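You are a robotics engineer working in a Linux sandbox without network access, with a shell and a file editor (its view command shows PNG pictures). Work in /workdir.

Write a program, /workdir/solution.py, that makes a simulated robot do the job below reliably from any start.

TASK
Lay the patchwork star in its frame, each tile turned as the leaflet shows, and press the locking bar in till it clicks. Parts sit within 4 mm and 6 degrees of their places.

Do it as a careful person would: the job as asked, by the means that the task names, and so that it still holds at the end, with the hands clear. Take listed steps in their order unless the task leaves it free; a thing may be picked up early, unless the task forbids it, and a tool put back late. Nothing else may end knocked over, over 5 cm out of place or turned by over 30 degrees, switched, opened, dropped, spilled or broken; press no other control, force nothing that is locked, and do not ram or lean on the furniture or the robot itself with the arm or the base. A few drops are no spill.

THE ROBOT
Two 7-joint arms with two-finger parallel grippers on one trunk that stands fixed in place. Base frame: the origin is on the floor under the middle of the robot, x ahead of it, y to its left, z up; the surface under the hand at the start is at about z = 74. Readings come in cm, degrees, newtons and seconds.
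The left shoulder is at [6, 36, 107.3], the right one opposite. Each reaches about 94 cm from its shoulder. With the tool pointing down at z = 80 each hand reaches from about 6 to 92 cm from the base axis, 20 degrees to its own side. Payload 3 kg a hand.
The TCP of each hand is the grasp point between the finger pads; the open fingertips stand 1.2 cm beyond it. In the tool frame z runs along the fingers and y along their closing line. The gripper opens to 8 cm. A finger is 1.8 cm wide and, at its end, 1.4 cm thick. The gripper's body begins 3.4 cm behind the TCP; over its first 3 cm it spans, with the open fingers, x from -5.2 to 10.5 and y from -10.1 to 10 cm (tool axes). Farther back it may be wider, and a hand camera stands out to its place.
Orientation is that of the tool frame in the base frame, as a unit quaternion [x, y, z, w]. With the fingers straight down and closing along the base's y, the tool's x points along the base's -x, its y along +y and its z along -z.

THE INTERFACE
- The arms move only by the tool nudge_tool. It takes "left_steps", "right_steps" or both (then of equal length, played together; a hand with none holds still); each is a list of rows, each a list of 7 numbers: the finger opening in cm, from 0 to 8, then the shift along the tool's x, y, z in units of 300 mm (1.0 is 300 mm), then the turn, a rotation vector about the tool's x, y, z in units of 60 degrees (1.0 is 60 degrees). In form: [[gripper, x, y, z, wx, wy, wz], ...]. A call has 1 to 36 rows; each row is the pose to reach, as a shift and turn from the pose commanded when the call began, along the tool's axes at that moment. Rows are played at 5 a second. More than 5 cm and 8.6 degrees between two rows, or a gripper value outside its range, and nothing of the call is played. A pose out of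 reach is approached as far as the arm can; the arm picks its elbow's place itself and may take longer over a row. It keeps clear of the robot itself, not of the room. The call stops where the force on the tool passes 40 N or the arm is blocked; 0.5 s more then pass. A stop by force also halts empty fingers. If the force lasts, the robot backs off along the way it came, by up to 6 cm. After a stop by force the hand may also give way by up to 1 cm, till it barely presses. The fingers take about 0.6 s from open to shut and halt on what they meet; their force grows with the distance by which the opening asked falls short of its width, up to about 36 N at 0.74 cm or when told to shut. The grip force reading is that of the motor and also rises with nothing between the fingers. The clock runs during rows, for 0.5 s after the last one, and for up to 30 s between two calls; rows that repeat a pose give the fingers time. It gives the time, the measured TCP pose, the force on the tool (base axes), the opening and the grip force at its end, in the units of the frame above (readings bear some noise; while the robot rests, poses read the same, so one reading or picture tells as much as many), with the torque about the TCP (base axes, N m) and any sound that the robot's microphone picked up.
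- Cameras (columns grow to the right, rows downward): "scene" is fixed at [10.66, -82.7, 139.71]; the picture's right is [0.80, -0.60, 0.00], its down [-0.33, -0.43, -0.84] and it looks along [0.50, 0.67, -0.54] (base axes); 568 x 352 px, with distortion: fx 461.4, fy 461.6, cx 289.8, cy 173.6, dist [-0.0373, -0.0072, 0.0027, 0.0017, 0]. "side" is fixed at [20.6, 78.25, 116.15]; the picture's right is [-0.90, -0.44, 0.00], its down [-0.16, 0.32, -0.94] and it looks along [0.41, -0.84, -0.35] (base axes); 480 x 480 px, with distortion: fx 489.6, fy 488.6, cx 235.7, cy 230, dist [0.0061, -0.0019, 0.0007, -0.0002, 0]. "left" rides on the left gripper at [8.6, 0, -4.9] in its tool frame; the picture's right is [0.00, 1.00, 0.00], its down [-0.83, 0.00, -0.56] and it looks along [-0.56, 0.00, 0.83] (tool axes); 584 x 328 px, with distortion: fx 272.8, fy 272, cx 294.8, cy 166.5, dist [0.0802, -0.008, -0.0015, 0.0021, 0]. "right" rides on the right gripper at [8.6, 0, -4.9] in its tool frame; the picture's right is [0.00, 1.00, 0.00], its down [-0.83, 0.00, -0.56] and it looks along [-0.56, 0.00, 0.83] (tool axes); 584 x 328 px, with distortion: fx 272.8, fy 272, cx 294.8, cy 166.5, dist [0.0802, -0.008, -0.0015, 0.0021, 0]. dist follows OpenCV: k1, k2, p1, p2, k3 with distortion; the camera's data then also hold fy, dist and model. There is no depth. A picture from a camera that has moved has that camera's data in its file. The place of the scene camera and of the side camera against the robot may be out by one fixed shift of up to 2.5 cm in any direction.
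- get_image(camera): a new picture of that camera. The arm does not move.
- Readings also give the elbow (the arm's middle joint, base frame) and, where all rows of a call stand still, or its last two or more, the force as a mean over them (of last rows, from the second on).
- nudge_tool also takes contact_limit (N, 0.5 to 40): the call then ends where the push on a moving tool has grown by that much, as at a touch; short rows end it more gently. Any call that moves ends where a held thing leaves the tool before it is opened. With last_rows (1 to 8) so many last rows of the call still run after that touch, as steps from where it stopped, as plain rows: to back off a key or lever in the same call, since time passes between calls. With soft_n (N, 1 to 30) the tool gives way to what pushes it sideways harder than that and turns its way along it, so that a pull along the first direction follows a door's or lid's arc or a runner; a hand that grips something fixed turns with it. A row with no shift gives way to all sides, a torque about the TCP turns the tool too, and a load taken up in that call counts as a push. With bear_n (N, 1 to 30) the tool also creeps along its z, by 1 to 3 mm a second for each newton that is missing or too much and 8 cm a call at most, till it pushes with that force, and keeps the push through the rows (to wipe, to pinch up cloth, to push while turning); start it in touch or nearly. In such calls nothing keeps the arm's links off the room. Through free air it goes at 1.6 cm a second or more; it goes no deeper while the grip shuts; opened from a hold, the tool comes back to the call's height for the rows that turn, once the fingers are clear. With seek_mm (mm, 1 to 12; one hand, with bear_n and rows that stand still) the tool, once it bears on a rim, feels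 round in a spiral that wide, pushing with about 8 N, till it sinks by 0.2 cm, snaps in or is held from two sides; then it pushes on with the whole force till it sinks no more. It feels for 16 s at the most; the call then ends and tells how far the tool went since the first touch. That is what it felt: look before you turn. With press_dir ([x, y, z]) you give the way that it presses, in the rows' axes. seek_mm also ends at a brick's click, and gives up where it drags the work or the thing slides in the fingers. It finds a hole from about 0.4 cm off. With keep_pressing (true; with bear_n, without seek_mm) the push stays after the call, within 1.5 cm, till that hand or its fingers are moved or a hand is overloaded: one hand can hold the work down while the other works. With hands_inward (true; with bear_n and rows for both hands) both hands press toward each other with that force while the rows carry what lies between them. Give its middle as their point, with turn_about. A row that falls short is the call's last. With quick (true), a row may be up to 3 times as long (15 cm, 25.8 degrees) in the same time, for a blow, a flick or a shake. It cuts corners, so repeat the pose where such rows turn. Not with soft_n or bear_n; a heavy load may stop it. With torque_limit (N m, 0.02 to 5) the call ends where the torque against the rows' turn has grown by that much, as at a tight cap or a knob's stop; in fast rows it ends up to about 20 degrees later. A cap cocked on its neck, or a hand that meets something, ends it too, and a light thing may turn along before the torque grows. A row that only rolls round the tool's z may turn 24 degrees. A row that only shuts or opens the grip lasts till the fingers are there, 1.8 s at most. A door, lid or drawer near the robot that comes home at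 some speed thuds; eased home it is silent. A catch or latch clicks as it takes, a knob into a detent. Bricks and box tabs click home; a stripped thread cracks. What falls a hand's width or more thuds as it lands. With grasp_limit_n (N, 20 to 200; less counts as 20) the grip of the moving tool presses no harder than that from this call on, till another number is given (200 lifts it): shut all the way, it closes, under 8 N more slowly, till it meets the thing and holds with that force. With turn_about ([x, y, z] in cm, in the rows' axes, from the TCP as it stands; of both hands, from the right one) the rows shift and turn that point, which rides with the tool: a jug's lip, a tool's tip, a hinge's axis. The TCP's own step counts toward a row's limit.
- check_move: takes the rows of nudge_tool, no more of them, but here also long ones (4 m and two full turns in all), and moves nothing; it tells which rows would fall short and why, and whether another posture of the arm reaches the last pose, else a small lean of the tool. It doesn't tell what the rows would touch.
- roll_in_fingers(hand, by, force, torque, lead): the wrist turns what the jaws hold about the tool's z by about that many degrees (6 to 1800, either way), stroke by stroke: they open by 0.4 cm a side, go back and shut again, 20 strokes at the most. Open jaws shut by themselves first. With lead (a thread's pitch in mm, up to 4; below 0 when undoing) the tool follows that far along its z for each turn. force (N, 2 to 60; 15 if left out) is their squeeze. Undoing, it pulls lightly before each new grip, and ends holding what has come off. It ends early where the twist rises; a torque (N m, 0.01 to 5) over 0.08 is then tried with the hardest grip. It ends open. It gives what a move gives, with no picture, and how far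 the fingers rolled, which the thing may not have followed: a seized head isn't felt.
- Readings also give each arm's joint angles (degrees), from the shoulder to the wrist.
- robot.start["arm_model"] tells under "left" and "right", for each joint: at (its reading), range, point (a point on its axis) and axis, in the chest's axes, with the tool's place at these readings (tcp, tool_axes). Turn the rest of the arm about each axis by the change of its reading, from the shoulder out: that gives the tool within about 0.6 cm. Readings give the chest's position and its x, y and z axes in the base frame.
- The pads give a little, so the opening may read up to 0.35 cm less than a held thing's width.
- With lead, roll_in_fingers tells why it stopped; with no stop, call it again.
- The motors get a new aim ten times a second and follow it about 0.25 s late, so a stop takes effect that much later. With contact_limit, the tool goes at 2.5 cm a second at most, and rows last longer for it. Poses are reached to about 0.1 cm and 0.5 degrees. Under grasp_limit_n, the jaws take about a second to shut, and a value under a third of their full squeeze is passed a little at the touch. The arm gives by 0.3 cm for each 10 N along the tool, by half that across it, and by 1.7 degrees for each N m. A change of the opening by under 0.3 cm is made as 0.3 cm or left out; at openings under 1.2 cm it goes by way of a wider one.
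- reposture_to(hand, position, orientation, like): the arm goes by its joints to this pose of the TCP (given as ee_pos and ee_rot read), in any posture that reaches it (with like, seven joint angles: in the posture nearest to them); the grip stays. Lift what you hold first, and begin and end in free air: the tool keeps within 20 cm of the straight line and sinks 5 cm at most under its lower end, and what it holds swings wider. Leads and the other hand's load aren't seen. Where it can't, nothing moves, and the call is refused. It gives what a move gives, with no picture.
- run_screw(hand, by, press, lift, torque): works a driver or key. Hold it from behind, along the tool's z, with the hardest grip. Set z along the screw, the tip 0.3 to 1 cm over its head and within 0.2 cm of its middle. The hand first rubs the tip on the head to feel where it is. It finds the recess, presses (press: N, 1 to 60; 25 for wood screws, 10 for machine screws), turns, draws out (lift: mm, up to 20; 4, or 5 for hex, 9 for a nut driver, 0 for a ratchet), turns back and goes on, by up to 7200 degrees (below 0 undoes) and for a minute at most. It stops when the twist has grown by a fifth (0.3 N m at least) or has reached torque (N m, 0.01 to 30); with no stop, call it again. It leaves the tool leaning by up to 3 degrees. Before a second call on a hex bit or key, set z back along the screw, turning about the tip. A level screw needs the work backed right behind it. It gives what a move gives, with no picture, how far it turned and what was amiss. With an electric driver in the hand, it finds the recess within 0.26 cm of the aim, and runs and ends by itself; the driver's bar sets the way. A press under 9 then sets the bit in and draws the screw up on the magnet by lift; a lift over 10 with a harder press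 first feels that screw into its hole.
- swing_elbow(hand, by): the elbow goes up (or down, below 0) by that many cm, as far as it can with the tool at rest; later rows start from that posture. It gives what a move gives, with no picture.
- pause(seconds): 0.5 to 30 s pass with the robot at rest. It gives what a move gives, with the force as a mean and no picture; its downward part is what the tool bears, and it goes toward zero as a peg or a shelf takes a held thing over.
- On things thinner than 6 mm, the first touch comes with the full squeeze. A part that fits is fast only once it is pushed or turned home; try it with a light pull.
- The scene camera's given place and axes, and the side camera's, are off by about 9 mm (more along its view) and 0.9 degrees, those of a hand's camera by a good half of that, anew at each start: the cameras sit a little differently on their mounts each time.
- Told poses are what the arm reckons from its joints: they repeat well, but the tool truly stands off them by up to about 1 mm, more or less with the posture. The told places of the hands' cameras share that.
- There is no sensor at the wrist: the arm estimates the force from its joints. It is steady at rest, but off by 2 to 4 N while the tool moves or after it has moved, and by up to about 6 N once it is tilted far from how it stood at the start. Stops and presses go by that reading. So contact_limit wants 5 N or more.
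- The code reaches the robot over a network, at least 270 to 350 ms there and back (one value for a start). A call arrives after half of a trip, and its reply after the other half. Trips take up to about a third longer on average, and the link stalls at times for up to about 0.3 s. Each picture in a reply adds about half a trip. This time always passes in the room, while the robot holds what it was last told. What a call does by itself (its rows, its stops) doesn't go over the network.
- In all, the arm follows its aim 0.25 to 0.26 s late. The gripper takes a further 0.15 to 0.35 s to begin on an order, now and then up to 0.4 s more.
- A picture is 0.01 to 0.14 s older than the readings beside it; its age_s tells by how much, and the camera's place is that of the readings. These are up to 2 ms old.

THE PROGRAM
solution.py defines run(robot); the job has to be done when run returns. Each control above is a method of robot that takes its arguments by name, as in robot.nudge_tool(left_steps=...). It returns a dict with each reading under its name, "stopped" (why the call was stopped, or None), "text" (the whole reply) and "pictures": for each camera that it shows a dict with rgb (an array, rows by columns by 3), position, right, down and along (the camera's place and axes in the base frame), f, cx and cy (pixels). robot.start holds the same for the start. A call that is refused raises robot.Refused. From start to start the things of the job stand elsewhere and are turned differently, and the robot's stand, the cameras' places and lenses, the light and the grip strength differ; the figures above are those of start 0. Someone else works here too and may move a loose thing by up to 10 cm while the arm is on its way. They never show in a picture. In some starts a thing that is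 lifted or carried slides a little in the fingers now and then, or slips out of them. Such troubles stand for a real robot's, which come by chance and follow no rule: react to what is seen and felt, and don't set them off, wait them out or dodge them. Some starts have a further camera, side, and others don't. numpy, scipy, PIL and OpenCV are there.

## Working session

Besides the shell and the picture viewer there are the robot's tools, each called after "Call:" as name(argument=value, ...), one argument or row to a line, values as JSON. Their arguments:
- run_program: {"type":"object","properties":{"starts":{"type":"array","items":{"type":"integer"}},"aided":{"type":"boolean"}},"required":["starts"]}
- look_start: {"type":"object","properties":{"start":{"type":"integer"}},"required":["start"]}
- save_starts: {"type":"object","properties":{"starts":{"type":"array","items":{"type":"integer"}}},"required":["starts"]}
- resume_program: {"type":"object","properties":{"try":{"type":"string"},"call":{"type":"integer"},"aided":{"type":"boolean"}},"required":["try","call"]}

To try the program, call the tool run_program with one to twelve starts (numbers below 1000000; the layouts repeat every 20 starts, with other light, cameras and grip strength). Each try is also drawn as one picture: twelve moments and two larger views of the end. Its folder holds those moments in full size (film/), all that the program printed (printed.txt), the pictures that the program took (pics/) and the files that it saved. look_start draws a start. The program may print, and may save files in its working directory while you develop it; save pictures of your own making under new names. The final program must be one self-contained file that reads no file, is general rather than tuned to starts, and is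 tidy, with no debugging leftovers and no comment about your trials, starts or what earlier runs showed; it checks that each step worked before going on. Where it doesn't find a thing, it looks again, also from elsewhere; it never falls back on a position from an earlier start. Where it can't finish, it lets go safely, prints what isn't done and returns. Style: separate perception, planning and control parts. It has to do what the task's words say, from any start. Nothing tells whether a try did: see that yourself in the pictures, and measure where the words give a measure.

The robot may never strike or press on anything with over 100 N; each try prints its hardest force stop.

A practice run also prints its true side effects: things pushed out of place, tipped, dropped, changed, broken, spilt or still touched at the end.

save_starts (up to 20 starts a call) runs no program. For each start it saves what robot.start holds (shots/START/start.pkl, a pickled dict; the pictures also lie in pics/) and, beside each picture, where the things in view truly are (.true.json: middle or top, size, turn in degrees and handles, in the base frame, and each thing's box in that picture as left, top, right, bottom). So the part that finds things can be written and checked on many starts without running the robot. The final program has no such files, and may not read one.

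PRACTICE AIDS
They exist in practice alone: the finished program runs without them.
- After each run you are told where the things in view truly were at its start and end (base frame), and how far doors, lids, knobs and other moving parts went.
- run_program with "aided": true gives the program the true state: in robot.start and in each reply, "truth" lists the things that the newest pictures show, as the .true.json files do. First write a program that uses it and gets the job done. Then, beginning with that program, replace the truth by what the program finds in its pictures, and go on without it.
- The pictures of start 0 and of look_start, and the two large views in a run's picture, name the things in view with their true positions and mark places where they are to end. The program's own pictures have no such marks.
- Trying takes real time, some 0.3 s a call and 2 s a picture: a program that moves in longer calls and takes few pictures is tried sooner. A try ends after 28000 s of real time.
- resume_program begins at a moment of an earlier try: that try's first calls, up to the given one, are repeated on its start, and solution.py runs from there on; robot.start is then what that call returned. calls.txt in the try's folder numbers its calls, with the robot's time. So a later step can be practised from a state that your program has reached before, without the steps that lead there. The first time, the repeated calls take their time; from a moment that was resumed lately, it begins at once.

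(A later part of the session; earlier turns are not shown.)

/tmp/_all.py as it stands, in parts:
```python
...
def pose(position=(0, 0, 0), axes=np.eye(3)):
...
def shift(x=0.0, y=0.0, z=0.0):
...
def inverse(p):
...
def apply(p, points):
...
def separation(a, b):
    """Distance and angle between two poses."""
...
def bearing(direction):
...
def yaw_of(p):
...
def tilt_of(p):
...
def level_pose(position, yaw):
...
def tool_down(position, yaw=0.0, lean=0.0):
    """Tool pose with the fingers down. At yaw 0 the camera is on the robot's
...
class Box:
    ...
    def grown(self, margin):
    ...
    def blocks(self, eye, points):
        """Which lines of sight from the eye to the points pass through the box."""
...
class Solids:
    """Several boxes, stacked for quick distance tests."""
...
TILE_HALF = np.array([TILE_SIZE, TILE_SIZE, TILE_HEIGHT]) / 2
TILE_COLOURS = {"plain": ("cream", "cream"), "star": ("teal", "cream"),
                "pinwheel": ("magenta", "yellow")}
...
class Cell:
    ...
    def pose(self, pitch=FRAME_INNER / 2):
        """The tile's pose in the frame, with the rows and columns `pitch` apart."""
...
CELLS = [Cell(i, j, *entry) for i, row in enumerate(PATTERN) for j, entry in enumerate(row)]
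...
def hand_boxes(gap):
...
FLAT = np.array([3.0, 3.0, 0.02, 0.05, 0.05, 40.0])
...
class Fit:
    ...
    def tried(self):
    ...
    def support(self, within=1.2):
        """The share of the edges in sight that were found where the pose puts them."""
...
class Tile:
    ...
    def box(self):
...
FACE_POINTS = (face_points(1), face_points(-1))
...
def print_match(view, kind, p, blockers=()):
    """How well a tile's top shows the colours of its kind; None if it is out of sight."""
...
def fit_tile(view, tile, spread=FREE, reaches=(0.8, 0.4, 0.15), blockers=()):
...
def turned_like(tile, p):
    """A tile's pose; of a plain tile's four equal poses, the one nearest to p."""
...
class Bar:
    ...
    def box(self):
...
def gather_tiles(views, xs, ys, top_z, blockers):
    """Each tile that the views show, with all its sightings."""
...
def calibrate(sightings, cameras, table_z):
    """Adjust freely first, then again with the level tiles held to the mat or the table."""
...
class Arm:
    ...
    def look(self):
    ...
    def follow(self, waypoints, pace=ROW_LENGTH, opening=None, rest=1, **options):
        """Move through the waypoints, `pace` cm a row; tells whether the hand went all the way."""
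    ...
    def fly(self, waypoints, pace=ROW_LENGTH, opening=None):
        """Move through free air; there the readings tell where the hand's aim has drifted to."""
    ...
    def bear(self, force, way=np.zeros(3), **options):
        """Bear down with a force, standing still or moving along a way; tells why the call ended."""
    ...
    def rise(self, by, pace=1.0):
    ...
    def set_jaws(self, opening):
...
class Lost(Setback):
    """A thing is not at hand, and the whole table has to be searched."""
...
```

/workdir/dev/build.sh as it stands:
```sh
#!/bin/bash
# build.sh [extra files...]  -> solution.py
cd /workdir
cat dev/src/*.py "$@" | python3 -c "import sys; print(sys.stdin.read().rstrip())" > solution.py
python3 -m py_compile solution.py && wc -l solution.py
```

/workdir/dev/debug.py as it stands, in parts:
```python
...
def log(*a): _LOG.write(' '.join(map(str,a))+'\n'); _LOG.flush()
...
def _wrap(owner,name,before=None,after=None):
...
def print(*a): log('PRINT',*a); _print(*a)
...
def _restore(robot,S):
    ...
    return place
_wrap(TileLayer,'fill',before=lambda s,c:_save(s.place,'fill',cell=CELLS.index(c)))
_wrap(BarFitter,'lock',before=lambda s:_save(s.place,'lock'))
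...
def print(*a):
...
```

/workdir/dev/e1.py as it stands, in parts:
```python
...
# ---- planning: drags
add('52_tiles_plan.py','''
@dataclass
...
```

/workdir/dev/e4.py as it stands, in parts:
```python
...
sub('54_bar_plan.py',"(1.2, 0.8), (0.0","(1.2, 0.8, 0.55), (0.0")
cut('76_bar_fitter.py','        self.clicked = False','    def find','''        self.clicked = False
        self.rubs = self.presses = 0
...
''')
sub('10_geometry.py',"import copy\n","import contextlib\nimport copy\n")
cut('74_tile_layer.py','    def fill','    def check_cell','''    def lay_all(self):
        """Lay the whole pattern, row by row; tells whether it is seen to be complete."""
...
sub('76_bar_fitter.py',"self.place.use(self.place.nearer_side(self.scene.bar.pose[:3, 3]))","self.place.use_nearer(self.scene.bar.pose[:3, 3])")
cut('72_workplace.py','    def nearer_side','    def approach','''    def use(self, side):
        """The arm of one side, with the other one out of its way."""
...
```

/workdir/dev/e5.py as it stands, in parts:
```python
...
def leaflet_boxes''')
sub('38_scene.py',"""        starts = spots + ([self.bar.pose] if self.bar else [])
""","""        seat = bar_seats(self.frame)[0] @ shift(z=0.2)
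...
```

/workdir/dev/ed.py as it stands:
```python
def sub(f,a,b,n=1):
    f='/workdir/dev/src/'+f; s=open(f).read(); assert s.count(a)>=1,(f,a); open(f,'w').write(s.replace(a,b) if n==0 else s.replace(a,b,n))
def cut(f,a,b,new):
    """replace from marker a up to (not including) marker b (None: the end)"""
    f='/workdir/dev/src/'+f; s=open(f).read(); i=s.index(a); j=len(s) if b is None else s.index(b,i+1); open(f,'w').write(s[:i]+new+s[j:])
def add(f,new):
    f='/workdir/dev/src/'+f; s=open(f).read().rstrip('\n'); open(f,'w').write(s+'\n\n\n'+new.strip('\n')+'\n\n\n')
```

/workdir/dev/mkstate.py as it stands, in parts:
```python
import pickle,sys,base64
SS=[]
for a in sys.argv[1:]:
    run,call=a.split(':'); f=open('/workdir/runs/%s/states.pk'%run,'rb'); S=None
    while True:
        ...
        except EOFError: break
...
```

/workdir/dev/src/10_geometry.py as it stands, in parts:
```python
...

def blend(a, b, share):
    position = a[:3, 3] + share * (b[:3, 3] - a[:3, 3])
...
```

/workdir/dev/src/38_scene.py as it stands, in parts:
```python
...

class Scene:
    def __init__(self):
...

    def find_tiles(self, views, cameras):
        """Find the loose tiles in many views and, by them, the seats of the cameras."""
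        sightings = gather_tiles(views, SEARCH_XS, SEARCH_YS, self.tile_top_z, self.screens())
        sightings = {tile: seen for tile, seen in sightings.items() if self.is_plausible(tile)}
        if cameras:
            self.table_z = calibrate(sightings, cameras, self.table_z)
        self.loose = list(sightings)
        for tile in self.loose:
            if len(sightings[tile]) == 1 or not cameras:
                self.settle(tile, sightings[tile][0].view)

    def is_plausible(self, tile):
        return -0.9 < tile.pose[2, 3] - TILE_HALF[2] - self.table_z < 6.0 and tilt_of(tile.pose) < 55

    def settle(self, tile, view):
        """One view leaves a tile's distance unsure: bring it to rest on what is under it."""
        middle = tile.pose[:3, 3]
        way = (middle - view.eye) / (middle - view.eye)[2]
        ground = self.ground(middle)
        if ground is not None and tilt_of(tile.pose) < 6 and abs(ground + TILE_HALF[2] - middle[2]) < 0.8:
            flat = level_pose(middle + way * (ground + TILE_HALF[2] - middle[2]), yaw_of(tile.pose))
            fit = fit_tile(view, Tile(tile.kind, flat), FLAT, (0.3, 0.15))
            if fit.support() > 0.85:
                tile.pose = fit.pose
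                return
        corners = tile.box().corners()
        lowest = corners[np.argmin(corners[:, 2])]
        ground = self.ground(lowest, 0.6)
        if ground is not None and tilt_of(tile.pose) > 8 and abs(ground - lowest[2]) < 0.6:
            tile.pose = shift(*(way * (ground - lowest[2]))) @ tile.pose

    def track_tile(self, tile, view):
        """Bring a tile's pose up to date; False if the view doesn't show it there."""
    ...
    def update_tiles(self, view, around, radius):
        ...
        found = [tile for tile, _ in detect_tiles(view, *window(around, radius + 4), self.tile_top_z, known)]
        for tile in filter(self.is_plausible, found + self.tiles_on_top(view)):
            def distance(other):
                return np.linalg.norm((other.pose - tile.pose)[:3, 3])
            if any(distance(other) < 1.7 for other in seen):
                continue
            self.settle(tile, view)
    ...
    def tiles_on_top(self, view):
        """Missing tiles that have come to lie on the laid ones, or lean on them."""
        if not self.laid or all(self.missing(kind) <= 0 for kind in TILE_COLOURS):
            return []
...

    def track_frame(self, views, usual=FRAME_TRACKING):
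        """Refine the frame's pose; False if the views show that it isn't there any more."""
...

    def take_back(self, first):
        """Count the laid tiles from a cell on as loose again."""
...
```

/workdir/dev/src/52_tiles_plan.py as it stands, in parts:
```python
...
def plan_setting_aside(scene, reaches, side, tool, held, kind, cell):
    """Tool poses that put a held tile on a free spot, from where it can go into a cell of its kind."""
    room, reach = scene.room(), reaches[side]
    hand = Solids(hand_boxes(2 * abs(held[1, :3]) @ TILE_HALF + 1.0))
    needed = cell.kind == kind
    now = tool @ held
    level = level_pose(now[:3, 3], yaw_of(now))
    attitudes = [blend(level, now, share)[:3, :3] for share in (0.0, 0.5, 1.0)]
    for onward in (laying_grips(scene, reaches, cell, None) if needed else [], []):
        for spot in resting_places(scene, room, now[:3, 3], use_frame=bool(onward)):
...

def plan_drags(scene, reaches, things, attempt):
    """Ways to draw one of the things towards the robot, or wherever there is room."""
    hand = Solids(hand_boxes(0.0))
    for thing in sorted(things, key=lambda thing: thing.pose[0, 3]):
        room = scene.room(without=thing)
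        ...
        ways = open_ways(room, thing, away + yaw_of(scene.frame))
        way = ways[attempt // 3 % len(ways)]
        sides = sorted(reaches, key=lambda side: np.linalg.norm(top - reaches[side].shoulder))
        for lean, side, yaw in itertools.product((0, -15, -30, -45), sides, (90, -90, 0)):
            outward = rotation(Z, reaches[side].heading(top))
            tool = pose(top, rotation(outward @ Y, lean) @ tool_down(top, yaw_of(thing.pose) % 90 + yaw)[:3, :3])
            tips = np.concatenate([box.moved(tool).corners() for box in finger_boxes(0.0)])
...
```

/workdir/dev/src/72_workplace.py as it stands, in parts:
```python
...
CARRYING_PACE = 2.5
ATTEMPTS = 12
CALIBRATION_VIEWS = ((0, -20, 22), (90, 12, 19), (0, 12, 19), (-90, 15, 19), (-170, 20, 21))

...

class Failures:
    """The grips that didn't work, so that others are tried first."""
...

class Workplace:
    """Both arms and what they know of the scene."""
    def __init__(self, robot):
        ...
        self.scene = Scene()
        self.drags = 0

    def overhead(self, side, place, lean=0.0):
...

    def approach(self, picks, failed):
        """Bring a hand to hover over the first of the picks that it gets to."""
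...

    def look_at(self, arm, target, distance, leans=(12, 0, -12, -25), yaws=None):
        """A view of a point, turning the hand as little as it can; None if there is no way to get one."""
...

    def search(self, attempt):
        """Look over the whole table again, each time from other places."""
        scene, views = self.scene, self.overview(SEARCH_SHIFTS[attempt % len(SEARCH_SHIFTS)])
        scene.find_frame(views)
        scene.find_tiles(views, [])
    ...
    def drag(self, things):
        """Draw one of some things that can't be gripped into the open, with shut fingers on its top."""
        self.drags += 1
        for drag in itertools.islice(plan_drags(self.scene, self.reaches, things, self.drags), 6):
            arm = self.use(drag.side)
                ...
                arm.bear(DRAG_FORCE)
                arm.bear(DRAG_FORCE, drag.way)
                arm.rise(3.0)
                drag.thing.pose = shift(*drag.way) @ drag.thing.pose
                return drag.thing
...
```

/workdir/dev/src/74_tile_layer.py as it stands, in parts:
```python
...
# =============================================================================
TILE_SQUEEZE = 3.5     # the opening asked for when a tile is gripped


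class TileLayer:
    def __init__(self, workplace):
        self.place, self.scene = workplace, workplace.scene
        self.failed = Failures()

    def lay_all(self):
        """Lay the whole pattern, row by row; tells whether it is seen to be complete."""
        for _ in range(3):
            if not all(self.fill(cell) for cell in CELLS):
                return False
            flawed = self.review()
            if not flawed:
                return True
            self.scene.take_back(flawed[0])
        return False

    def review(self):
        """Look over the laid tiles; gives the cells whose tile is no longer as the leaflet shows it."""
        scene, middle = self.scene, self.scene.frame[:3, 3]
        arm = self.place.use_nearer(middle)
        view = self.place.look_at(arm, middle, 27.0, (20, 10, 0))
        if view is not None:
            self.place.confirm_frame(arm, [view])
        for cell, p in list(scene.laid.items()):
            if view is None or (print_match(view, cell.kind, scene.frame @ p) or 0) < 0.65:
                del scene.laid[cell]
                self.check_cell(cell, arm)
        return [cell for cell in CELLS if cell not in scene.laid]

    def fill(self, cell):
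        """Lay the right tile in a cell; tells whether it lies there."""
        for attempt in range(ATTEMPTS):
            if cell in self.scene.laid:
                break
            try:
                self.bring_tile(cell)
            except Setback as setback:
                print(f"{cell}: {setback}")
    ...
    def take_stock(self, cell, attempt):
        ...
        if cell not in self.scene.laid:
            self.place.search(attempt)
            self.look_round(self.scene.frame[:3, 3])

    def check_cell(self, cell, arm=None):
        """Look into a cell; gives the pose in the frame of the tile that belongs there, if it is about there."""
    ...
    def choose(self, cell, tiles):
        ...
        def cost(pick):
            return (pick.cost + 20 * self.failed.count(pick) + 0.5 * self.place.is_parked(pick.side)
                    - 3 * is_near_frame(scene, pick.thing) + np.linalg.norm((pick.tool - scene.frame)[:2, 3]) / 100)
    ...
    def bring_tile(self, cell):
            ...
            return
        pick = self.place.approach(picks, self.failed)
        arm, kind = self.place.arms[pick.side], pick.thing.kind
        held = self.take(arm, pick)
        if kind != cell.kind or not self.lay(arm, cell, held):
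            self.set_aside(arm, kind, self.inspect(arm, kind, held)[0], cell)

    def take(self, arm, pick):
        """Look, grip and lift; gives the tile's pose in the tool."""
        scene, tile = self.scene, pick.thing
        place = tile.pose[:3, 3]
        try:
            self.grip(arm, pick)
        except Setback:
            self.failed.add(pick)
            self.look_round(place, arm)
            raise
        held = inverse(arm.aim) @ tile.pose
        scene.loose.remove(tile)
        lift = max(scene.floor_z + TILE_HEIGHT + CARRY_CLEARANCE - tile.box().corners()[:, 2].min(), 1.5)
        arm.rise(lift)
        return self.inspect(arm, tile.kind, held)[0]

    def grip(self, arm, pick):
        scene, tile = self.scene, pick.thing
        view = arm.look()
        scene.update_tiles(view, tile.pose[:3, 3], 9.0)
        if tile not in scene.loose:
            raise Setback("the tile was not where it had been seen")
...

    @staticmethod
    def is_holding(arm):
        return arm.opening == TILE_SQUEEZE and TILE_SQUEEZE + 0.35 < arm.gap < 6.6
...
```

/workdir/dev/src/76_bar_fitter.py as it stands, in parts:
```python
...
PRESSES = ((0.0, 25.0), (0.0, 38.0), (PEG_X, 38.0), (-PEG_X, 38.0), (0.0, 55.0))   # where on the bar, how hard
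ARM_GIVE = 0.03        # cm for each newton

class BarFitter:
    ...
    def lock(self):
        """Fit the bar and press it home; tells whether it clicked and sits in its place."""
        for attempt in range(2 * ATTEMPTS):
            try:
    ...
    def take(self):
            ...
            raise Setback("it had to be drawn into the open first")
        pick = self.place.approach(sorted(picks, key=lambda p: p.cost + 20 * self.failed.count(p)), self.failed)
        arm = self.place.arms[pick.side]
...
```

```bash
cd /workdir; cat > /tmp/e.py <<'EOF'
exec(open('/workdir/dev/ed.py').read())
# scene
cut('38_scene.py','    def find_tiles(self, views, cameras):','    def settle(','''    def find_tiles(self, views, cameras):
        """Find the loose tiles in many views and, by them, the seats of the cameras."""
        sightings = gather_tiles(views, SEARCH_XS, SEARCH_YS, self.tile_top_z, self.screens())
        sightings = {tile: seen for tile, seen in sightings.items() if self.is_loose(tile, seen[0].view)}
        if cameras:
            self.table_z = calibrate(sightings, cameras, self.table_z)
        self.loose = list(sightings)
        for tile in self.loose:
            if len(sightings[tile]) == 1 or not cameras:
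                self.settle(tile, sightings[tile][0].view)

    def is_loose(self, tile, view):
        """Whether a tile that a view shows can lie like that, and is none of the laid ones."""
        if not -0.9 < tile.pose[2, 3] - TILE_HALF[2] - self.table_z < 6.0 or tilt_of(tile.pose) > 55:
            return False
        level = slid_to(tile.pose, view, self.floor_z + TILE_HALF[2])
        for cell, p in self.laid.items():
            distance, angle = separation(level, turned_like(Tile(cell.kind, self.frame @ p), level))
            if cell.kind == tile.kind and distance < 1.2 and angle < 15:
                return False
        return True

''')
cut('38_scene.py','        middle = tile.pose[:3, 3]\n        way =','    def track_tile','''        middle = tile.pose[:3, 3]
        ground = self.ground(middle)
        if ground is not None and tilt_of(tile.pose) < 6 and abs(ground + TILE_HALF[2] - middle[2]) < 0.8:
            flat = level_pose(slid_to(tile.pose, view, ground + TILE_HALF[2])[:3, 3], yaw_of(tile.pose))
            fit = fit_tile(view, Tile(tile.kind, flat), FLAT, (0.3, 0.15))
            if fit.support() > 0.85:
                tile.pose = fit.pose
                return
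        corners = tile.box().corners()
        lowest = corners[np.argmin(corners[:, 2])]
        ground = self.ground(lowest, 0.6)
        if ground is not None and tilt_of(tile.pose) > 8 and abs(ground - lowest[2]) < 0.6:
            tile.pose = slid_to(tile.pose, view, middle[2] + ground - lowest[2])

''')
sub('38_scene.py','''class Scene:''','''def slid_to(p, view, z):
    """A pose slid along the view's line of sight to a height."""
    way = p[:3, 3] - view.eye
    return shift(*(way * (z - p[2, 3]) / way[2])) @ p


class Scene:''')
sub('38_scene.py','''        for tile in filter(self.is_plausible, found + self.tiles_on_top(view)):
            def distance(other):
                return np.linalg.norm((other.pose - tile.pose)[:3, 3])
            if any(distance(other) < 1.7 for other in seen):
                continue''','''        for tile in found + self.tiles_on_top(view):
            def distance(other):
                return np.linalg.norm((other.pose - tile.pose)[:3, 3])
            if not self.is_loose(tile, view) or any(distance(other) < 1.7 for other in seen):
                continue''')
sub('38_scene.py','''        if not self.laid or all(self.missing(kind) <= 0 for kind in TILE_COLOURS):''','''        if not (self.laid and self.lacks_tiles()):''')
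sub('38_scene.py','''    def track_frame(''','''    def lacks_tiles(self):
        return any(self.missing(kind) > 0 for kind in TILE_COLOURS)

    def track_frame(''')
sub('38_scene.py','''    def take_back(self, first):''','''    def is_covered(self, cell, view):
        """Whether a loose tile hides some of a laid one from a view."""
        top = apply(self.frame @ self.laid[cell], np.concatenate(FACE_POINTS))
        return any(tile.box().grown(0.3).blocks(view.eye, top).any() for tile in self.loose)

    def take_back(self, first):''')
# workplace
cut('72_workplace.py','class Failures:','class Workplace:','''class Tries:
    """The grips that were tried, so that others come first while the thing still lies there."""

    def __init__(self):
        self.tried = []

    def add(self, pick):
        self.tried.append((pick.side, pick.thing.pose, pick.grip))

    def count(self, pick):
        return sum(side == pick.side and separation(p, pick.thing.pose)[0] < 1.5
                   and np.linalg.norm(grip - pick.grip) < 0.15 for side, p, grip in self.tried)


''')
sub('72_workplace.py','        self.drags = 0\n','        self.tries = Tries()\n        self.dragged_from = []\n        self.searches = 0\n')
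cut('72_workplace.py','    def approach(self, picks, failed):','    def look_at','''    def approach(self, picks):
        """Bring a hand to hover over the first of the picks that it gets to."""
        for pick in picks[:8]:
            self.tries.add(pick)
            if self.travel(self.use(pick.side), pick.hover, pick.opening):
                return pick
        raise Setback("the hand didn't get there")

''')
sub('72_workplace.py','''    def search(self, attempt):
        """Look over the whole table again, each time from other places."""
        scene, views = self.scene, self.overview(SEARCH_SHIFTS[attempt % len(SEARCH_SHIFTS)])
''','''    def search(self):
        """Look over the whole table again, each time from other places."""
        scene, views = self.scene, self.overview(SEARCH_SHIFTS[self.searches % len(SEARCH_SHIFTS)])
        self.searches += 1
''')
sub('72_workplace.py','''        self.drags += 1
        for drag in itertools.islice(plan_drags(self.scene, self.reaches, things, self.drags), 6):''','''        for drag in itertools.islice(plan_drags(self.scene, self.reaches, things, self.dragged_from), 6):''')
sub('72_workplace.py','''                arm.bear(DRAG_FORCE, drag.way)
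                arm.rise(3.0)
''','''                arm.bear(DRAG_FORCE, drag.way, contact_limit=1.5 * TOUCH)
                arm.rise(3.0)
                self.dragged_from.append(drag.thing.pose)
''')
sub('72_workplace.py','ATTEMPTS = 12\n','')
sub('52_tiles_plan.py','''def plan_drags(scene, reaches, things, attempt):
    """Ways to draw one of the things towards the robot, or wherever there is room."""
    hand = Solids(hand_boxes(0.0))
    for thing in sorted(things, key=lambda thing: thing.pose[0, 3]):''','''def plan_drags(scene, reaches, things, earlier):
    """Ways to draw one of the things towards the robot; another way for each earlier drag from its place."""
    def repeats(thing):
        return sum(separation(p, thing.pose)[0] < 1.5 for p in earlier)

    hand = Solids(hand_boxes(0.0))
    for thing in sorted(things, key=lambda thing: thing.pose[0, 3] + 2 * repeats(thing)):''')
sub('52_tiles_plan.py','ways[attempt // 3 % len(ways)]','ways[repeats(thing) % len(ways)]')
# layer
cut('74_tile_layer.py','TILE_SQUEEZE = 3.5','    def check_cell(','''TILE_SQUEEZE = 3.5     # the opening asked for when a tile is gripped
MOST_TILE_MOVES, MOST_SEARCHES = 90, 15


class TileLayer:
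    def __init__(self, workplace):
        self.place, self.scene = workplace, workplace.scene

    def lay_all(self):
        """Lay the whole pattern, row by row; tells whether it is seen to be complete."""
        for _ in range(MOST_TILE_MOVES):
            cell = next((cell for cell in CELLS if cell not in self.scene.laid), None)
            if cell is not None:
                self.work_at(cell)
            elif self.recount():
                return True
            if self.place.searches >= MOST_SEARCHES:
                break
        return False

    def work_at(self, cell):
        """Move one tile for the sake of a cell; unless that fills it, see how things stand."""
        scene, lost = self.scene, False
        try:
            self.bring_tile(cell)
        except Setback as setback:
            print(f"{cell}: {setback}")
            lost = isinstance(setback, Lost)
        if cell in scene.laid:
            return
        if lost or scene.lacks_tiles():
            self.check_cell(cell)
            if cell in scene.laid:
                return
            self.place.search()
            self.look_round(scene.frame[:3, 3])
        # A missing tile may lie on the laid ones, and make those look out of place.
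        if not scene.lacks_tiles() or self.place.searches % 3 == 0:
            self.recount()

    def recount(self):
        """Tells whether the laid tiles are all in place; if not, those from the first flaw on count as loose."""
        flawed = self.review()
        if flawed:
            self.scene.take_back(flawed[0])
            self.look_round(self.scene.frame[:3, 3])
        return not flawed

    def review(self):
        """Look over the laid tiles; gives the cells whose tile is no longer as the leaflet shows it."""
        scene, middle, cells = self.scene, self.scene.frame[:3, 3], [c for c in CELLS if c in self.scene.laid]
        if not cells:
            return []
        arm = self.place.use_nearer(middle)
        view = self.place.look_at(arm, middle, 27.0, (20, 10, 0))
        if view is None:
            return []
        self.place.confirm_frame(arm, [view])
        for cell in cells:
            match = print_match(view, cell.kind, scene.frame @ scene.laid[cell]) or 0
            if match < 0.65 and not scene.is_covered(cell, view):
                del scene.laid[cell]
                self.check_cell(cell, arm)
        return [cell for cell in cells if cell not in scene.laid]

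''')
sub('74_tile_layer.py','20 * self.failed.count(pick)','20 * self.place.tries.count(pick)')
sub('74_tile_layer.py','self.place.approach(picks, self.failed)','self.place.approach(picks)')
cut('74_tile_layer.py','        place = tile.pose[:3, 3]\n        try:','        held = inverse(arm.aim) @ tile.pose','''        self.grip(arm, pick)
''')
cut('74_tile_layer.py','''        view = arm.look()
        scene.update_tiles(view, tile.pose[:3, 3], 9.0)''','    @staticmethod\n    def is_holding','''        place = tile.pose[:3, 3]
        scene.update_tiles(arm.look(), place, 9.0)
        if tile not in scene.loose:
            self.look_round(place, arm)
            raise Setback("the tile was not where it had been seen")
        if not pick.assess(scene.room(without=tile), arm.reach) or not arm.fly([pick.hover], opening=pick.opening):
            raise Setback("seen from near, the grip had no room")
        arm.follow([pick.tool], pace=0.5, contact_limit=TOUCH)
        if separation(arm.aim, pick.tool)[0] < 0.55:
            arm.set_jaws(TILE_SQUEEZE)
            if self.is_holding(arm):
                return
        arm.set_jaws(pick.opening)
        arm.fly([pick.hover], pace=1.0)
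        self.look_round(place, arm)
        raise Setback("the fingers didn't get hold of the tile")

''')
# bar
sub('76_bar_fitter.py','        self.failed = Failures()\n','')
sub('76_bar_fitter.py','range(2 * ATTEMPTS)','range(MOST_BAR_MOVES)')
sub('76_bar_fitter.py','self.place.search(attempt)','self.place.search()')
sub('76_bar_fitter.py','ARM_GIVE = 0.03 ','MOST_BAR_MOVES = 24\nARM_GIVE = 0.03 ')
sub('76_bar_fitter.py','''sorted(picks, key=lambda p: p.cost + 20 * self.failed.count(p)), self.failed)''','''sorted(picks, key=lambda p: p.cost + 20 * self.place.tries.count(p)))''')
sub('76_bar_fitter.py','''        self.failed.add(pick)
''','')
s=open('/workdir/dev/debug.py').read()
s=s.replace("_wrap(TileLayer,'fill',","_wrap(TileLayer,'work_at',")
open('/workdir/dev/debug.py','w').write(s)
EOF
python3 /tmp/e.py; grep -n "failed\|ATTEMPTS\|is_plausible" dev/src/*; grep -n STATE runs/019_start39/log.txt | tail -3
cat > dev/x11.py <<'EOF'
def run(robot):
    S=SS[0]; place=_restore(robot,S); sc=place.scene
    for a in place.arms.values(): a.aim=a.measured; a.opening=round(a.gap,1) if a.gap<7.9 else 8.0
    sc.loose=[t for t in sc.loose if separation(t.pose,shift(71.2,32.2,75.9))[0]>2]
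    layer=TileLayer(place); layer.look_round(sc.frame[:3,3]); place.search(); layer.recount()
    print(layer.lay_all()); place.withdraw()
EOF
python3 dev/mkstate.py 019_start39:400; dev/build.sh dev/debug.py dev/st.py dev/x11.py dev/tail.py
```

```text
403:fill STATE #350
434:fill STATE #376
464:fill STATE #400
2740 solution.py
```

```bash
cd /workdir; cat > /tmp/e.py <<'EOF'
exec(open('/workdir/dev/ed.py').read())
sub('72_workplace.py','''        return sum(side == pick.side and separation(p, pick.thing.pose)[0] < 1.5
                   and np.linalg.norm(grip - pick.grip) < 0.15 for side, p, grip in self.tried)''','''        return sum(side == pick.side and is_near(p, pick.thing.pose, 1.5, 10.0) and is_near(grip, pick.grip, 0.1, 5.0)
                   for side, p, grip in self.tried)''')
sub('10_geometry.py','''def blend(a, b, share):''','''def is_near(a, b, distance, angle=180.0):
    apart, turned = separation(a, b)
    return apart < distance and turned <= angle


def blend(a, b, share):''')
sub('38_scene.py','''        for cell, p in self.laid.items():
            distance, angle = separation(level, turned_like(Tile(cell.kind, self.frame @ p), level))
            if cell.kind == tile.kind and distance < 1.2 and angle < 15:
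                return False
        return True
''','''        twins = [Tile(cell.kind, self.frame @ p) for cell, p in self.laid.items() if cell.kind == tile.kind]
        return not any(is_near(level, turned_like(twin, level), 1.2, 15.0) for twin in twins)
''')
EOF
python3 /tmp/e.py; dev/build.sh dev/debug.py dev/st.py dev/x11.py dev/tail.py; grep -n "^ *42[4-6]\b" runs/019_start39/calls.txt | cut -c1-150; sed -n '424,426p' runs/019_start39/calls.txt | cut -c1-120
```

```text
2742 solution.py
424:424 691.4 s nudge_tool
425:425 691.7 s get_image
426:426 695.5 s check_move
424 691.4 s nudge_tool
425 691.7 s get_image
426 695.5 s check_move
```

Call:
resume_program(
  try="019_start39",
  call=425,
)

```text
start 39: the program ran to its end; ended at 5093 s after 2854 calls; force stops 1, the hardest at 40 N; side effects: none; picture: runs/020_start39/film.png
truly, at the start (base frame, cm): plain tile middle [43.9, 24.3, 74.9], turned 147.0 degrees; star point tile middle [60.5, 17.2, 75.9], turned 178.0 degrees; star point tile middle [76.4, -33.1, 75.9], turned -84.0 degrees; plain tile middle [52.8, 34.3, 75.9], turned -30.0 degrees; star point tile middle [62.0, 26.1, 75.9], turned 3.0 degrees; pinwheel tile middle [52.4, -38.4, 75.9], turned -113.0 degrees; pinwheel tile middle [69.9, 17.3, 75.9], turned -87.0 degrees; star point tile middle [70.9, -15.9, 75.9], turned -4.0 degrees; star point tile middle [79.3, 31.2, 75.4], turned -99.0 degrees; pinwheel tile middle [68.6, 23.3, 75.9], turned 84.0 degrees; pinwheel tile middle [62.1, -32.0, 75.9], turned -176.0 degrees; star point tile middle [62.2, -15.9, 75.9], turned 175.0 degrees; plain tile middle [70.9, -23.8, 75.9], turned -178.0 degrees; star point tile middle [71.2, 32.2, 75.9], turned -61.0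 degrees; star point tile middle [60.1, -24.5, 75.9], turned 69.0 degrees; plain tile middle [49.9, -16.3, 75.9], turned 174.0 degrees
truly, at the end (base frame, cm): plain tile middle [69.1, -5.5, 76.7], turned -90.0 degrees; star point tile middle [58.3, 4.5, 76.7], turned 89.0 degrees; star point tile middle [41.7, 10.2, 74.9], turned 178.0 degrees; plain tile middle [52.8, 34.3, 75.9], turned -30.0 degrees; star point tile middle [71.6, 16.3, 75.9], turned -32.0 degrees; pinwheel tile middle [41.9, 2.7, 74.9], turned -162.0 degrees; pinwheel tile middle [53.8, -13.6, 75.9], turned -88.0 degrees; star point tile middle [58.5, -21.2, 75.9], turned 92.0 degrees; star point tile middle [79.5, 31.2, 75.4], turned -96.0 degrees; pinwheel tile middle [61.5, -13.6, 75.9], turned 88.0 degrees; pinwheel tile middle [64.6, -0.5, 76.7], turned -2.0 degrees; star point tile middle [69.0, -0.8, 76.7], turned 178.0 degrees; plain tile middle [52.3, 16.2, 75.9], turned -92.0 degrees; star point tile middle [64.6, 21.1, 75.9], turned -38.0 degrees; star point tile middle [64.5, -5.5, 76.7], turned 0.0 degrees; plain tile middle [68.9, 8.0, 76.7], turned -90.0 degrees
the star tile of row 1, place 2: the tile was not where it had been seen
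the star tile of row 1, place 2: seen from near, the grip had no room
the star tile of row 1, place 2: seen from near, the grip had no room
the star tile of row 1, place 2: seen from near, the grip had no room
the star tile of row 1, place 2: the tile slipped out of the fingers
the star tile of row 1, place 2: seen from near, the grip had no room
False
```

```bash
cd /workdir; grep "^approach\|^drag\|^review\|^set_aside\|PRINT\|force on the tool passed\|^bring" runs/020_start39/log.txt | cut -c1-130 | sed 's/bring_tile ======== //' | awk '/^the .* tile of row/{c=$0; if(c!=p)print; p=c; next}{print}' | head -70
```

```text
review -> ['the star tile of row 1, place 2', 'the star tile of row 2, place 1', 'the pinwheel tile of row 2, place 2', 'the star 
the star tile of row 1, place 2
approach -> left plain (51.40 8.15 78.00 y0.3 t17.8) cost 10.4 open 5.7 grip [0.   0.   0.75]
PRINT the star tile of row 1, place 2: the tile was not where it had been seen
review -> []
approach -> left plain (51.62 7.82 76.71 y87.4 t0.0) cost 11.6 open 5.7 grip [0.  0.  1.4]
set_aside 
review -> []
drag 
review -> []
drag 
review -> []
approach -> left pinwheel (52.17 2.32 76.72 y-161.6 t0.0) cost 10.0 open 5.7 grip [0.   0.   0.75]
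set_aside 
review -> []
approach -> left star (56.39 7.88 76.72 y177.7 t0.0) cost 11.5 open 5.7 grip [0.  0.  1.4]
set_aside 
review -> []
approach -> left star (60.96 7.89 76.68 y-92.2 t0.1) cost 10.0 open 5.7 grip [0.   0.   0.75]
set_aside 
review -> []
drag 
  #163 1089s r (54.75 -1.19 78.84 y92 t0) e [1.33 0.16 0.01] 0.4 F [-0.2 -0.1  1.8] gap 1.00/0.0 q7 -27/57 stopped in row 15 (righ
review -> []
approach -> left pinwheel (60.63 3.62 76.70 y87.7 t0.0) cost 10.0 open 5.7 grip [0.   0.   0.75]
set_aside 
review -> []
approach -> left star (65.19 3.58 76.71 y87.7 t0.0) cost 0.0 open 5.7 grip [0.   0.   0.75]
set_aside 
review -> []
approach -> left star (61.30 5.80 76.72 y90.0 t0.0) cost 0.0 open 5.7 grip [0.   0.   0.75]
set_aside 
review -> []
approach -> left star (61.30 5.81 76.72 y89.8 t0.0) cost 0.5 open 5.7 grip [0.   0.   0.86]
set_aside 
review -> []
approach -> left star (61.30 5.83 76.72 y89.8 t0.0) cost 0.5 open 5.7 grip [0.   0.   0.86]
set_aside 
review -> []
approach -> right star (61.30 5.78 76.72 y90.1 t0.0) cost 0.0 open 5.7 grip [0.   0.   0.75]
set_aside 
review -> []
approach -> left star (61.27 5.78 76.72 y90.0 t0.0) cost 1.0 open 5.7 grip [0.   0.   0.95]
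set_aside 
review -> []
approach -> left star (61.26 5.76 76.72 y90.1 t0.0) cost 1.0 open 5.7 grip [0.   0.   0.95]
set_aside 
review -> []
approach -> left star (61.28 5.78 76.72 y90.1 t0.0) cost 1.0 open 5.7 grip [0.   0.   0.95]
set_aside 
review -> []
approach -> right star (61.32 5.81 76.72 y90.3 t0.0) cost 0.5 open 5.7 grip [0.   0.   0.86]
set_aside 
review -> []
approach -> right star (61.12 5.70 76.72 y90.9 t0.0) cost 0.5 open 5.7 grip [0.   0.   0.86]
set_aside 
review -> []
approach -> right star (61.28 5.77 76.72 y90.1 t0.0) cost 1.0 open 5.7 grip [0.   0.   0.95]
set_aside 
review -> []
approach -> left star (61.28 5.73 76.72 y90.1 t0.0) cost 1.5 open 5.7 grip [0.   0.   1.02]
set_aside 
review -> []
approach -> left star (61.30 5.77 76.72 y90.0 t0.0) cost 1.5 open 5.7 grip [0.   0.   1.02]
set_aside 
review -> []
approach -> right star (61.26 5.76 76.72 y90.1 t0.0) cost 1.5 open 5.7 grip [0.   0.   1.02]
set_aside 
review -> []
approach -> right star (61.29 5.75 76.72 y90.0 t0.0) cost 1.5 open 5.7 grip [0.   0.   1.02]
```

View /workdir/runs/020_start39/film.png

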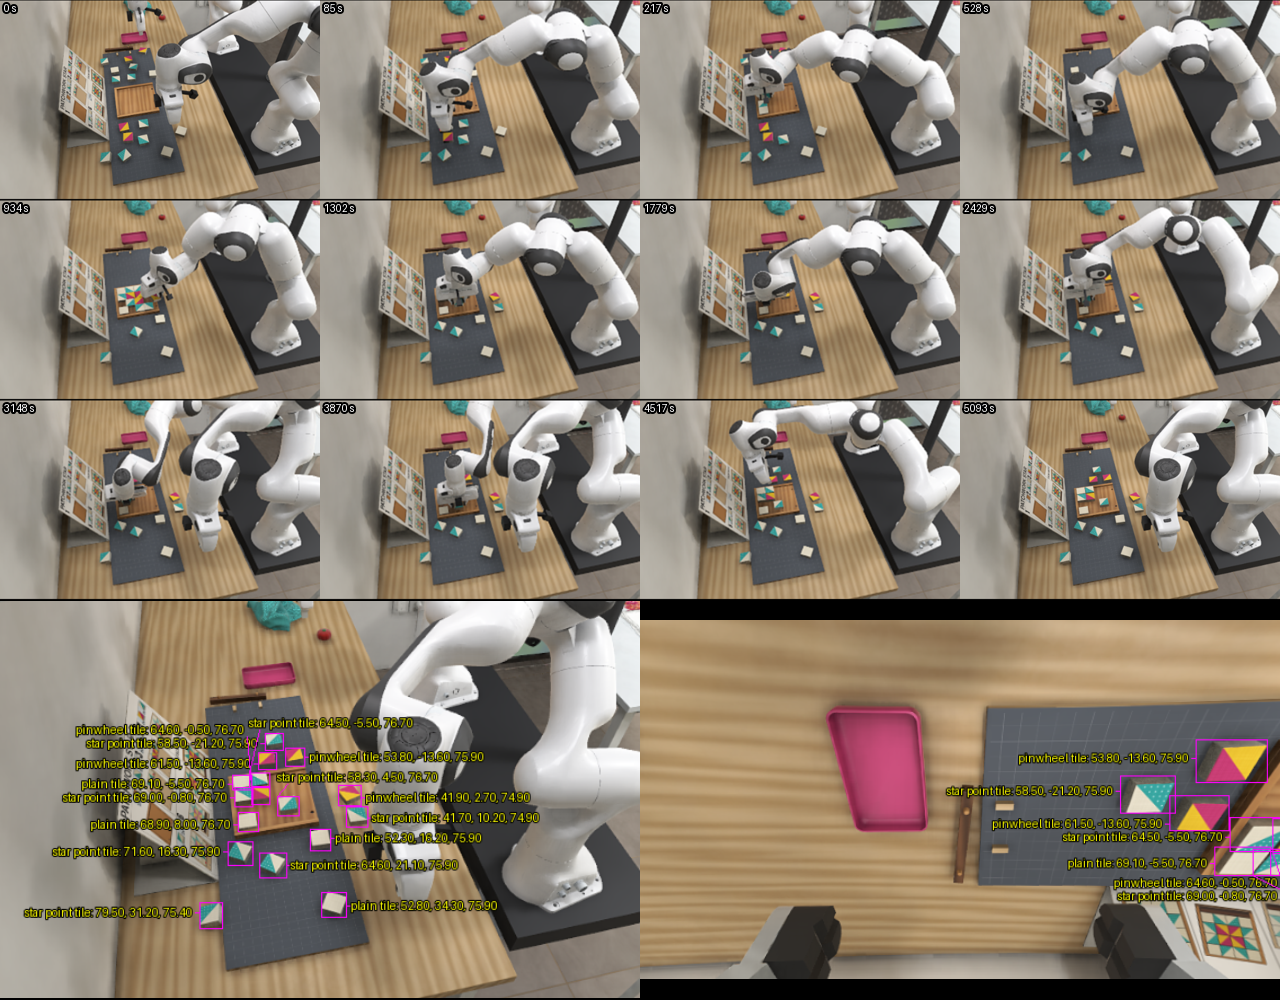

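```bash
cd /workdir; grep -B5 -A3 "force on the tool passed" runs/020_start39/log.txt | cut -c1-420; grep -A4 "^drag" runs/020_start39/log.txt | grep -v "^--" | cut -c1-140 | head -40
```

```text
drag 
  #158 1077s l (45.00 45.00 104.02 y0 t0) e [ 0.01 -0.07  0.  ] 0.3 F [-2.2 -1.6 -0.5] gap 8.01/8.0 q7 -13/-13  
  #160 1082s r (59.69 -1.07 81.31 y92 t0) e [-0.01 -0.02  0.08] 0.3 F [1.3 0.6 0.9] gap 0.00/0.0 q7 -31/59  
  #161 1084s r (59.69 -1.07 78.81 y92 t0) e [ 0.05 -0.09  0.07] 0.3 F [0.4 0.3 1.5] gap 0.00/0.0 q7 -30/59  
  #162 1086s r (59.69 -1.07 78.81 y92 t0) e [ 0.06 -0.11  0.03] 0.3 F [ 1.3 -0.6  5.2] gap 0.00/0.0 q7 -30/59  
  #163 1089s r (54.75 -1.19 78.84 y92 t0) e [1.33 0.16 0.01] 0.4 F [-0.2 -0.1  1.8] gap 1.00/0.0 q7 -27/57 stopped in row 15 (right hand): the force on the tool passed its limit at 40 N (the readings are from after th 
  #164 1091s r (56.08 -1.03 81.85 y92 t0) e [ 0.07 -0.06 -0.03] 0.3 F [ 1.5  1.7 -1.6] gap 0.00/0.0 q7 -28/57  
  #166 1093s r (54.71 -1.57 94.90 y92 t12) e [-0.04  0.    0.01] 0.5 F [1.5 0.  0.2] gap 8.01/8.0 q7 -31/56  
  #167 pic 38 right
drag 
  #78 870s l (56.20 3.29 81.27 y179 t0) e [-0.03  0.05 -0.03] 0.2 F [-1.7 -2.1 -0.9] gap 0.00/0.0 q7 -138/-147  
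  #79 872s l (56.20 3.29 78.77 y179 t0) e [-0.04  0.05  0.07] 0.2 F [-2.5 -0.4  3.2] gap 0.00/0.0 q7 -137/-147  
  #80 874s l (56.20 3.29 78.77 y179 t0) e [-0.04  0.05  0.07] 0.2 F [-3.2  0.1  5.3] gap 0.00/0.0 q7 -137/-147  
  #81 879s l (52.64 -0.21 78.84 y179 t0) e [0.09 0.08 0.03] 0.4 F [0.4 3.4 5.4] gap 0.00/0.0 q7 -131/-143  
drag 
  #95 925s l (54.55 2.39 81.31 y-72 t0) e [ 0.03 -0.04 -0.01] 0.2 F [-2.  -0.7 -0.2] gap 0.00/0.0 q7 -22/-37  
  #96 927s l (54.55 2.39 78.81 y-72 t0) e [0.05 0.02 0.05] 0.2 F [-2.2 -1.1  1.2] gap 0.00/0.0 q7 -21/-37  
  #97 929s l (54.55 2.39 78.81 y-72 t0) e [0.06 0.02 0.04] 0.2 F [-2.9 -0.7  3.8] gap 0.00/0.0 q7 -21/-37  
  #98 934s l (49.61 2.39 78.85 y-72 t0) e [-0.05  0.   -0.06] 0.2 F [-2.4  0.1  5.7] gap 0.00/0.0 q7 -16/-34  
drag 
  #158 1077s l (45.00 45.00 104.02 y0 t0) e [ 0.01 -0.07  0.  ] 0.3 F [-2.2 -1.6 -0.5] gap 8.01/8.0 q7 -13/-13  
  #160 1082s r (59.69 -1.07 81.31 y92 t0) e [-0.01 -0.02  0.08] 0.3 F [1.3 0.6 0.9] gap 0.00/0.0 q7 -31/59  
  #161 1084s r (59.69 -1.07 78.81 y92 t0) e [ 0.05 -0.09  0.07] 0.3 F [0.4 0.3 1.5] gap 0.00/0.0 q7 -30/59  
  #162 1086s r (59.69 -1.07 78.81 y92 t0) e [ 0.06 -0.11  0.03] 0.3 F [ 1.3 -0.6  5.2] gap 0.00/0.0 q7 -30/59  
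```

```bash
cd /workdir; cat > /tmp/e.py <<'EOF'
exec(open('/workdir/dev/ed.py').read())
cut('74_tile_layer.py','''        held = self.take(arm, pick)
        if kind != cell.kind''','    def take(self, arm, pick):','''        held = self.take(arm, pick)
        wanted = kind == cell.kind and not tiles_in_the_way(scene, cell)
        direct = wanted and plan_laying(scene, scene.room(), arm.reach, cell, held) is not None
        if direct and self.lay(arm, cell, held):
            return
        self.set_aside(arm, kind, self.inspect(arm, kind, held)[0], cell if wanted and not direct else None)
        if direct:
            raise Lost("something kept the tile out of its cell")

''')
sub('52_tiles_plan.py','''    """Tool poses that put a held tile on a free spot, from where it can go into a cell of its kind."""''','''    """Tool poses that put a held tile on a free spot; given a cell, first those from where it can go there."""''')
sub('52_tiles_plan.py','    needed = cell.kind == kind\n','')
sub('52_tiles_plan.py','''    for onward in (laying_grips(scene, reaches, cell, None) if needed else [], []):''','''    for onward in ([laying_grips(scene, reaches, cell, None)] if cell else []) + [[]]:''')
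sub('52_tiles_plan.py','''sides, (90, -90, 0)):''','''sides, (0, 180, 90, -90)):''')
sub('52_tiles_plan.py','''tool_down(top, yaw_of(thing.pose) % 90 + yaw)''','''tool_down(top, bearing(-way) + yaw)''')
EOF
python3 /tmp/e.py; grep -n "STATE\|^approach" runs/020_start39/log.txt | sed -n '12,22p' | cut -c1-100; head -2 runs/020_start39/calls.txt; tail -1 runs/020_start39/calls.txt; grep "#" runs/020_start39/log.txt | tail -1 | cut -c1-40
```

```text
166:approach -> left star (60.96 7.89 76.68 y-92.2 t0.1) cost 10.0 open 5.7 grip [0.   0.   0.75]
186:work_at STATE #156
203:work_at STATE #172
206:approach -> left pinwheel (60.63 3.62 76.70 y87.7 t0.0) cost 10.0 open 5.7 grip [0.   0.   0.75]
226:work_at STATE #190
229:approach -> left star (65.19 3.58 76.71 y87.7 t0.0) cost 0.0 open 5.7 grip [0.   0.   0.75]
277:work_at STATE #231
280:approach -> left star (61.30 5.80 76.72 y90.0 t0.0) cost 0.0 open 5.7 grip [0.   0.   0.75]
328:work_at STATE #272
331:approach -> left star (61.30 5.81 76.72 y89.8 t0.0) cost 0.5 open 5.7 grip [0.   0.   0.86]
379:work_at STATE #313
1 0.2 s check_move
2 2.9 s nudge_tool
3279 5092.8 s nudge_tool
  #2854 5093s l (45.00 45.00 104.02 y0 t
```

```bash
cd /workdir; cat > dev/x12.py <<'EOF'
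MOST_TILE_MOVES=36
def run(robot):
    S=SS[0]; place=_restore(robot,S); sc=place.scene
    layer=TileLayer(place)
    print(layer.lay_all()); place.withdraw()
EOF
python3 dev/mkstate.py 020_start39:190; dev/build.sh dev/debug.py dev/st.py dev/x12.py dev/tail.py
```

```text
2745 solution.py
```

Call:
resume_program(
  try="020_start39",
  call=615,
)

```text
start 39: the program ran to its end; ended at 2087 s after 589 calls; force stops 1, the hardest at 40 N; side effects: none; picture: runs/021_start39/film.png
truly, at the start (base frame, cm): plain tile middle [43.9, 24.3, 74.9], turned 147.0 degrees; star point tile middle [60.5, 17.2, 75.9], turned 178.0 degrees; star point tile middle [76.4, -33.1, 75.9], turned -84.0 degrees; plain tile middle [52.8, 34.3, 75.9], turned -30.0 degrees; star point tile middle [62.0, 26.1, 75.9], turned 3.0 degrees; pinwheel tile middle [52.4, -38.4, 75.9], turned -113.0 degrees; pinwheel tile middle [69.9, 17.3, 75.9], turned -87.0 degrees; star point tile middle [70.9, -15.9, 75.9], turned -4.0 degrees; star point tile middle [79.3, 31.2, 75.4], turned -99.0 degrees; pinwheel tile middle [68.6, 23.3, 75.9], turned 84.0 degrees; pinwheel tile middle [62.1, -32.0, 75.9], turned -176.0 degrees; star point tile middle [62.2, -15.9, 75.9], turned 175.0 degrees; plain tile middle [70.9, -23.8, 75.9], turned -178.0 degrees; star point tile middle [71.2, 32.2, 75.9], turned -61.0 degrees; star point tile middle [60.1, -24.5, 75.9], turned 69.0 degrees; plain tile middle [49.9, -16.3, 75.9], turned 174.0 degrees
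truly, at the end (base frame, cm): plain tile middle [55.7, 8.2, 76.7], turned 180.0 degrees; star point tile middle [68.9, -0.6, 76.7], turned 180.0 degrees; star point tile middle [60.1, 8.2, 76.7], turned 180.0 degrees; plain tile middle [55.6, -5.0, 76.7], turned 180.0 degrees; star point tile middle [64.5, 8.2, 76.7], turned -90.0 degrees; pinwheel tile middle [60.1, 3.8, 76.7], turned 180.0 degrees; pinwheel tile middle [60.1, -0.6, 76.7], turned -90.0 degrees; star point tile middle [60.0, -5.0, 76.7], turned 90.0 degrees; star point tile middle [55.6, -0.6, 76.7], turned -90.0 degrees; pinwheel tile middle [64.5, 3.8, 76.7], turned 90.0 degrees; pinwheel tile middle [64.5, -0.6, 76.7], turned 0.0 degrees; star point tile middle [55.7, 3.8, 76.7], turned 0.0 degrees; plain tile middle [68.9, -5.0, 76.7], turned 180.0 degrees; star point tile middle [69.0, 3.8, 76.7], turned 90.0 degrees; star point tile middle [64.5, -5.0, 76.7], turned 0.0 degrees; plain tile middle [68.9, 8.2, 76.7], turned -90.0 degrees
the star tile of row 1, place 2: the tile slipped out of the fingers
the star tile of row 4, place 2: the tile slipped out of the fingers
the star tile of row 4, place 3: seen from near, the grip had no room
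True
```

```bash
cd /workdir; cat > dev/sum.py <<'EOF'
import sys,re,glob,numpy as np
for d in sorted(glob.glob('/workdir/runs/%s*'%sys.argv[1])):
    L=open(d+'/log.txt').read(); 
    off=np.array([[float(a),float(b),float(c)] for a,b,c in re.findall(r'measure_laid -> off \[ *(\S+) +(\S+) *\] (\S+)',L)])
    fr=np.array([[float(x) for x in m] for m in re.findall(r'track_frame -> True \((\S+) (\S+) \S+ y(\S+) ',L)])
    pegs=re.findall(r'find -> pegs (.*)',L)
    clicks=re.findall(r'F (\[.*?\]).*?(snap|click)',L)
    c=lambda s:len(re.findall(s,L))
    r=np.hypot(off[:,0],off[:,1])
    print(d.split('_')[-1],'n%d max %.2f %s yaw %.1f'%(len(off),r.max(),off[r.argmax(),:2],abs(off[:,2]).max()),'frame',(fr[-1]-fr[0]).round(1),'tfF',c('track_frame -> False'),'None',c('measure_laid -> None'),'aside',c('set_aside'),'drag',c('\ndrag'),'search',c('\nsearch'),'ins',c('insert ->'),'rub',c('\nrub'),'press',c('\npress'),'down',c('put_down'),'stops',c('changed by as much'),'thud',c('thud'),'last',pegs[-1] if pegs else None)
EOF
python3 dev/sum.py 019
```

```text
start20 n16 max 0.24 [0.02 0.24] yaw 0.6 frame [-0.1  0.1  0. ] tfF 0 None 0 aside 2 drag 0 search 0 ins 1 rub 0 press 1 down 0 stops 0 thud 0 last [0.05 0.   0.03] [0.06 0.   0.04]
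start21 n16 max 0.33 [0.09 0.32] yaw 0.5 frame [-0.4  0.3  0.4] tfF 0 None 0 aside 0 drag 0 search 0 ins 2 rub 0 press 1 down 0 stops 0 thud 0 last [ 0.03 -0.01  0.01] [ 0.07 -0.01  0.03]
start22 n16 max 0.24 [-0.04  0.24] yaw 0.7 frame [-0.1  0.2  0. ] tfF 0 None 0 aside 3 drag 0 search 0 ins 1 rub 0 press 1 down 0 stops 2 thud 0 last [-0.07  0.03  0.  ] [-0.02  0.03 -0.03]
start24 n16 max 0.34 [ 0.13 -0.31] yaw 0.6 frame [-0.  -0.2  0.4] tfF 0 None 0 aside 1 drag 0 search 0 ins 1 rub 0 press 1 down 0 stops 0 thud 0 last [ 0.07 -0.   -0.04] [ 0.08 -0.   -0.04]
start25 n16 max 0.31 [-0.06  0.3 ] yaw 0.4 frame [-0.  0.  0.] tfF 0 None 0 aside 1 drag 0 search 0 ins 2 rub 0 press 1 down 0 stops 0 thud 0 last [ 0.01 -0.    0.04] [ 0.04 -0.    0.04]
start26 n16 max 0.33 [0.26 0.2 ] yaw 0.4 frame [-0.3  0.3 -1.9] tfF 0 None 0 aside 2 drag 0 search 0 ins 2 rub 0 press 1 down 0 stops 0 thud 0 last [ 0.01 -0.   -0.01] [ 0.04 -0.    0.01]
start27 n16 max 0.28 [0.14 0.24] yaw 0.5 frame [-0.2 -0.1  0. ] tfF 0 None 0 aside 3 drag 0 search 0 ins 1 rub 0 press 1 down 0 stops 1 thud 0 last [0.02 0.02 0.05] [0.05 0.02 0.04]
start28 n16 max 0.30 [ 0.13 -0.27] yaw 0.5 frame [0.1 0.1 0.6] tfF 0 None 0 aside 1 drag 0 search 0 ins 1 rub 0 press 1 down 0 stops 0 thud 0 last [0.06 0.   0.02] [0.06 0.   0.01]
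start30 n16 max 0.27 [0.2  0.18] yaw 1.0 frame [0.1 0.1 0.3] tfF 0 None 0 aside 3 drag 0 search 0 ins 1 rub 0 press 1 down 0 stops 0 thud 0 last [0.05 0.03 0.04] [ 0.12  0.03 -0.02]
start39 n13 max 0.26 [-0.12  0.23] yaw 0.3 frame [-0.   0.2  0.4] tfF 12 None 0 aside 6 drag 6 search 0 ins 0 rub 0 press 0 down 0 stops 9 thud 0 last None
```

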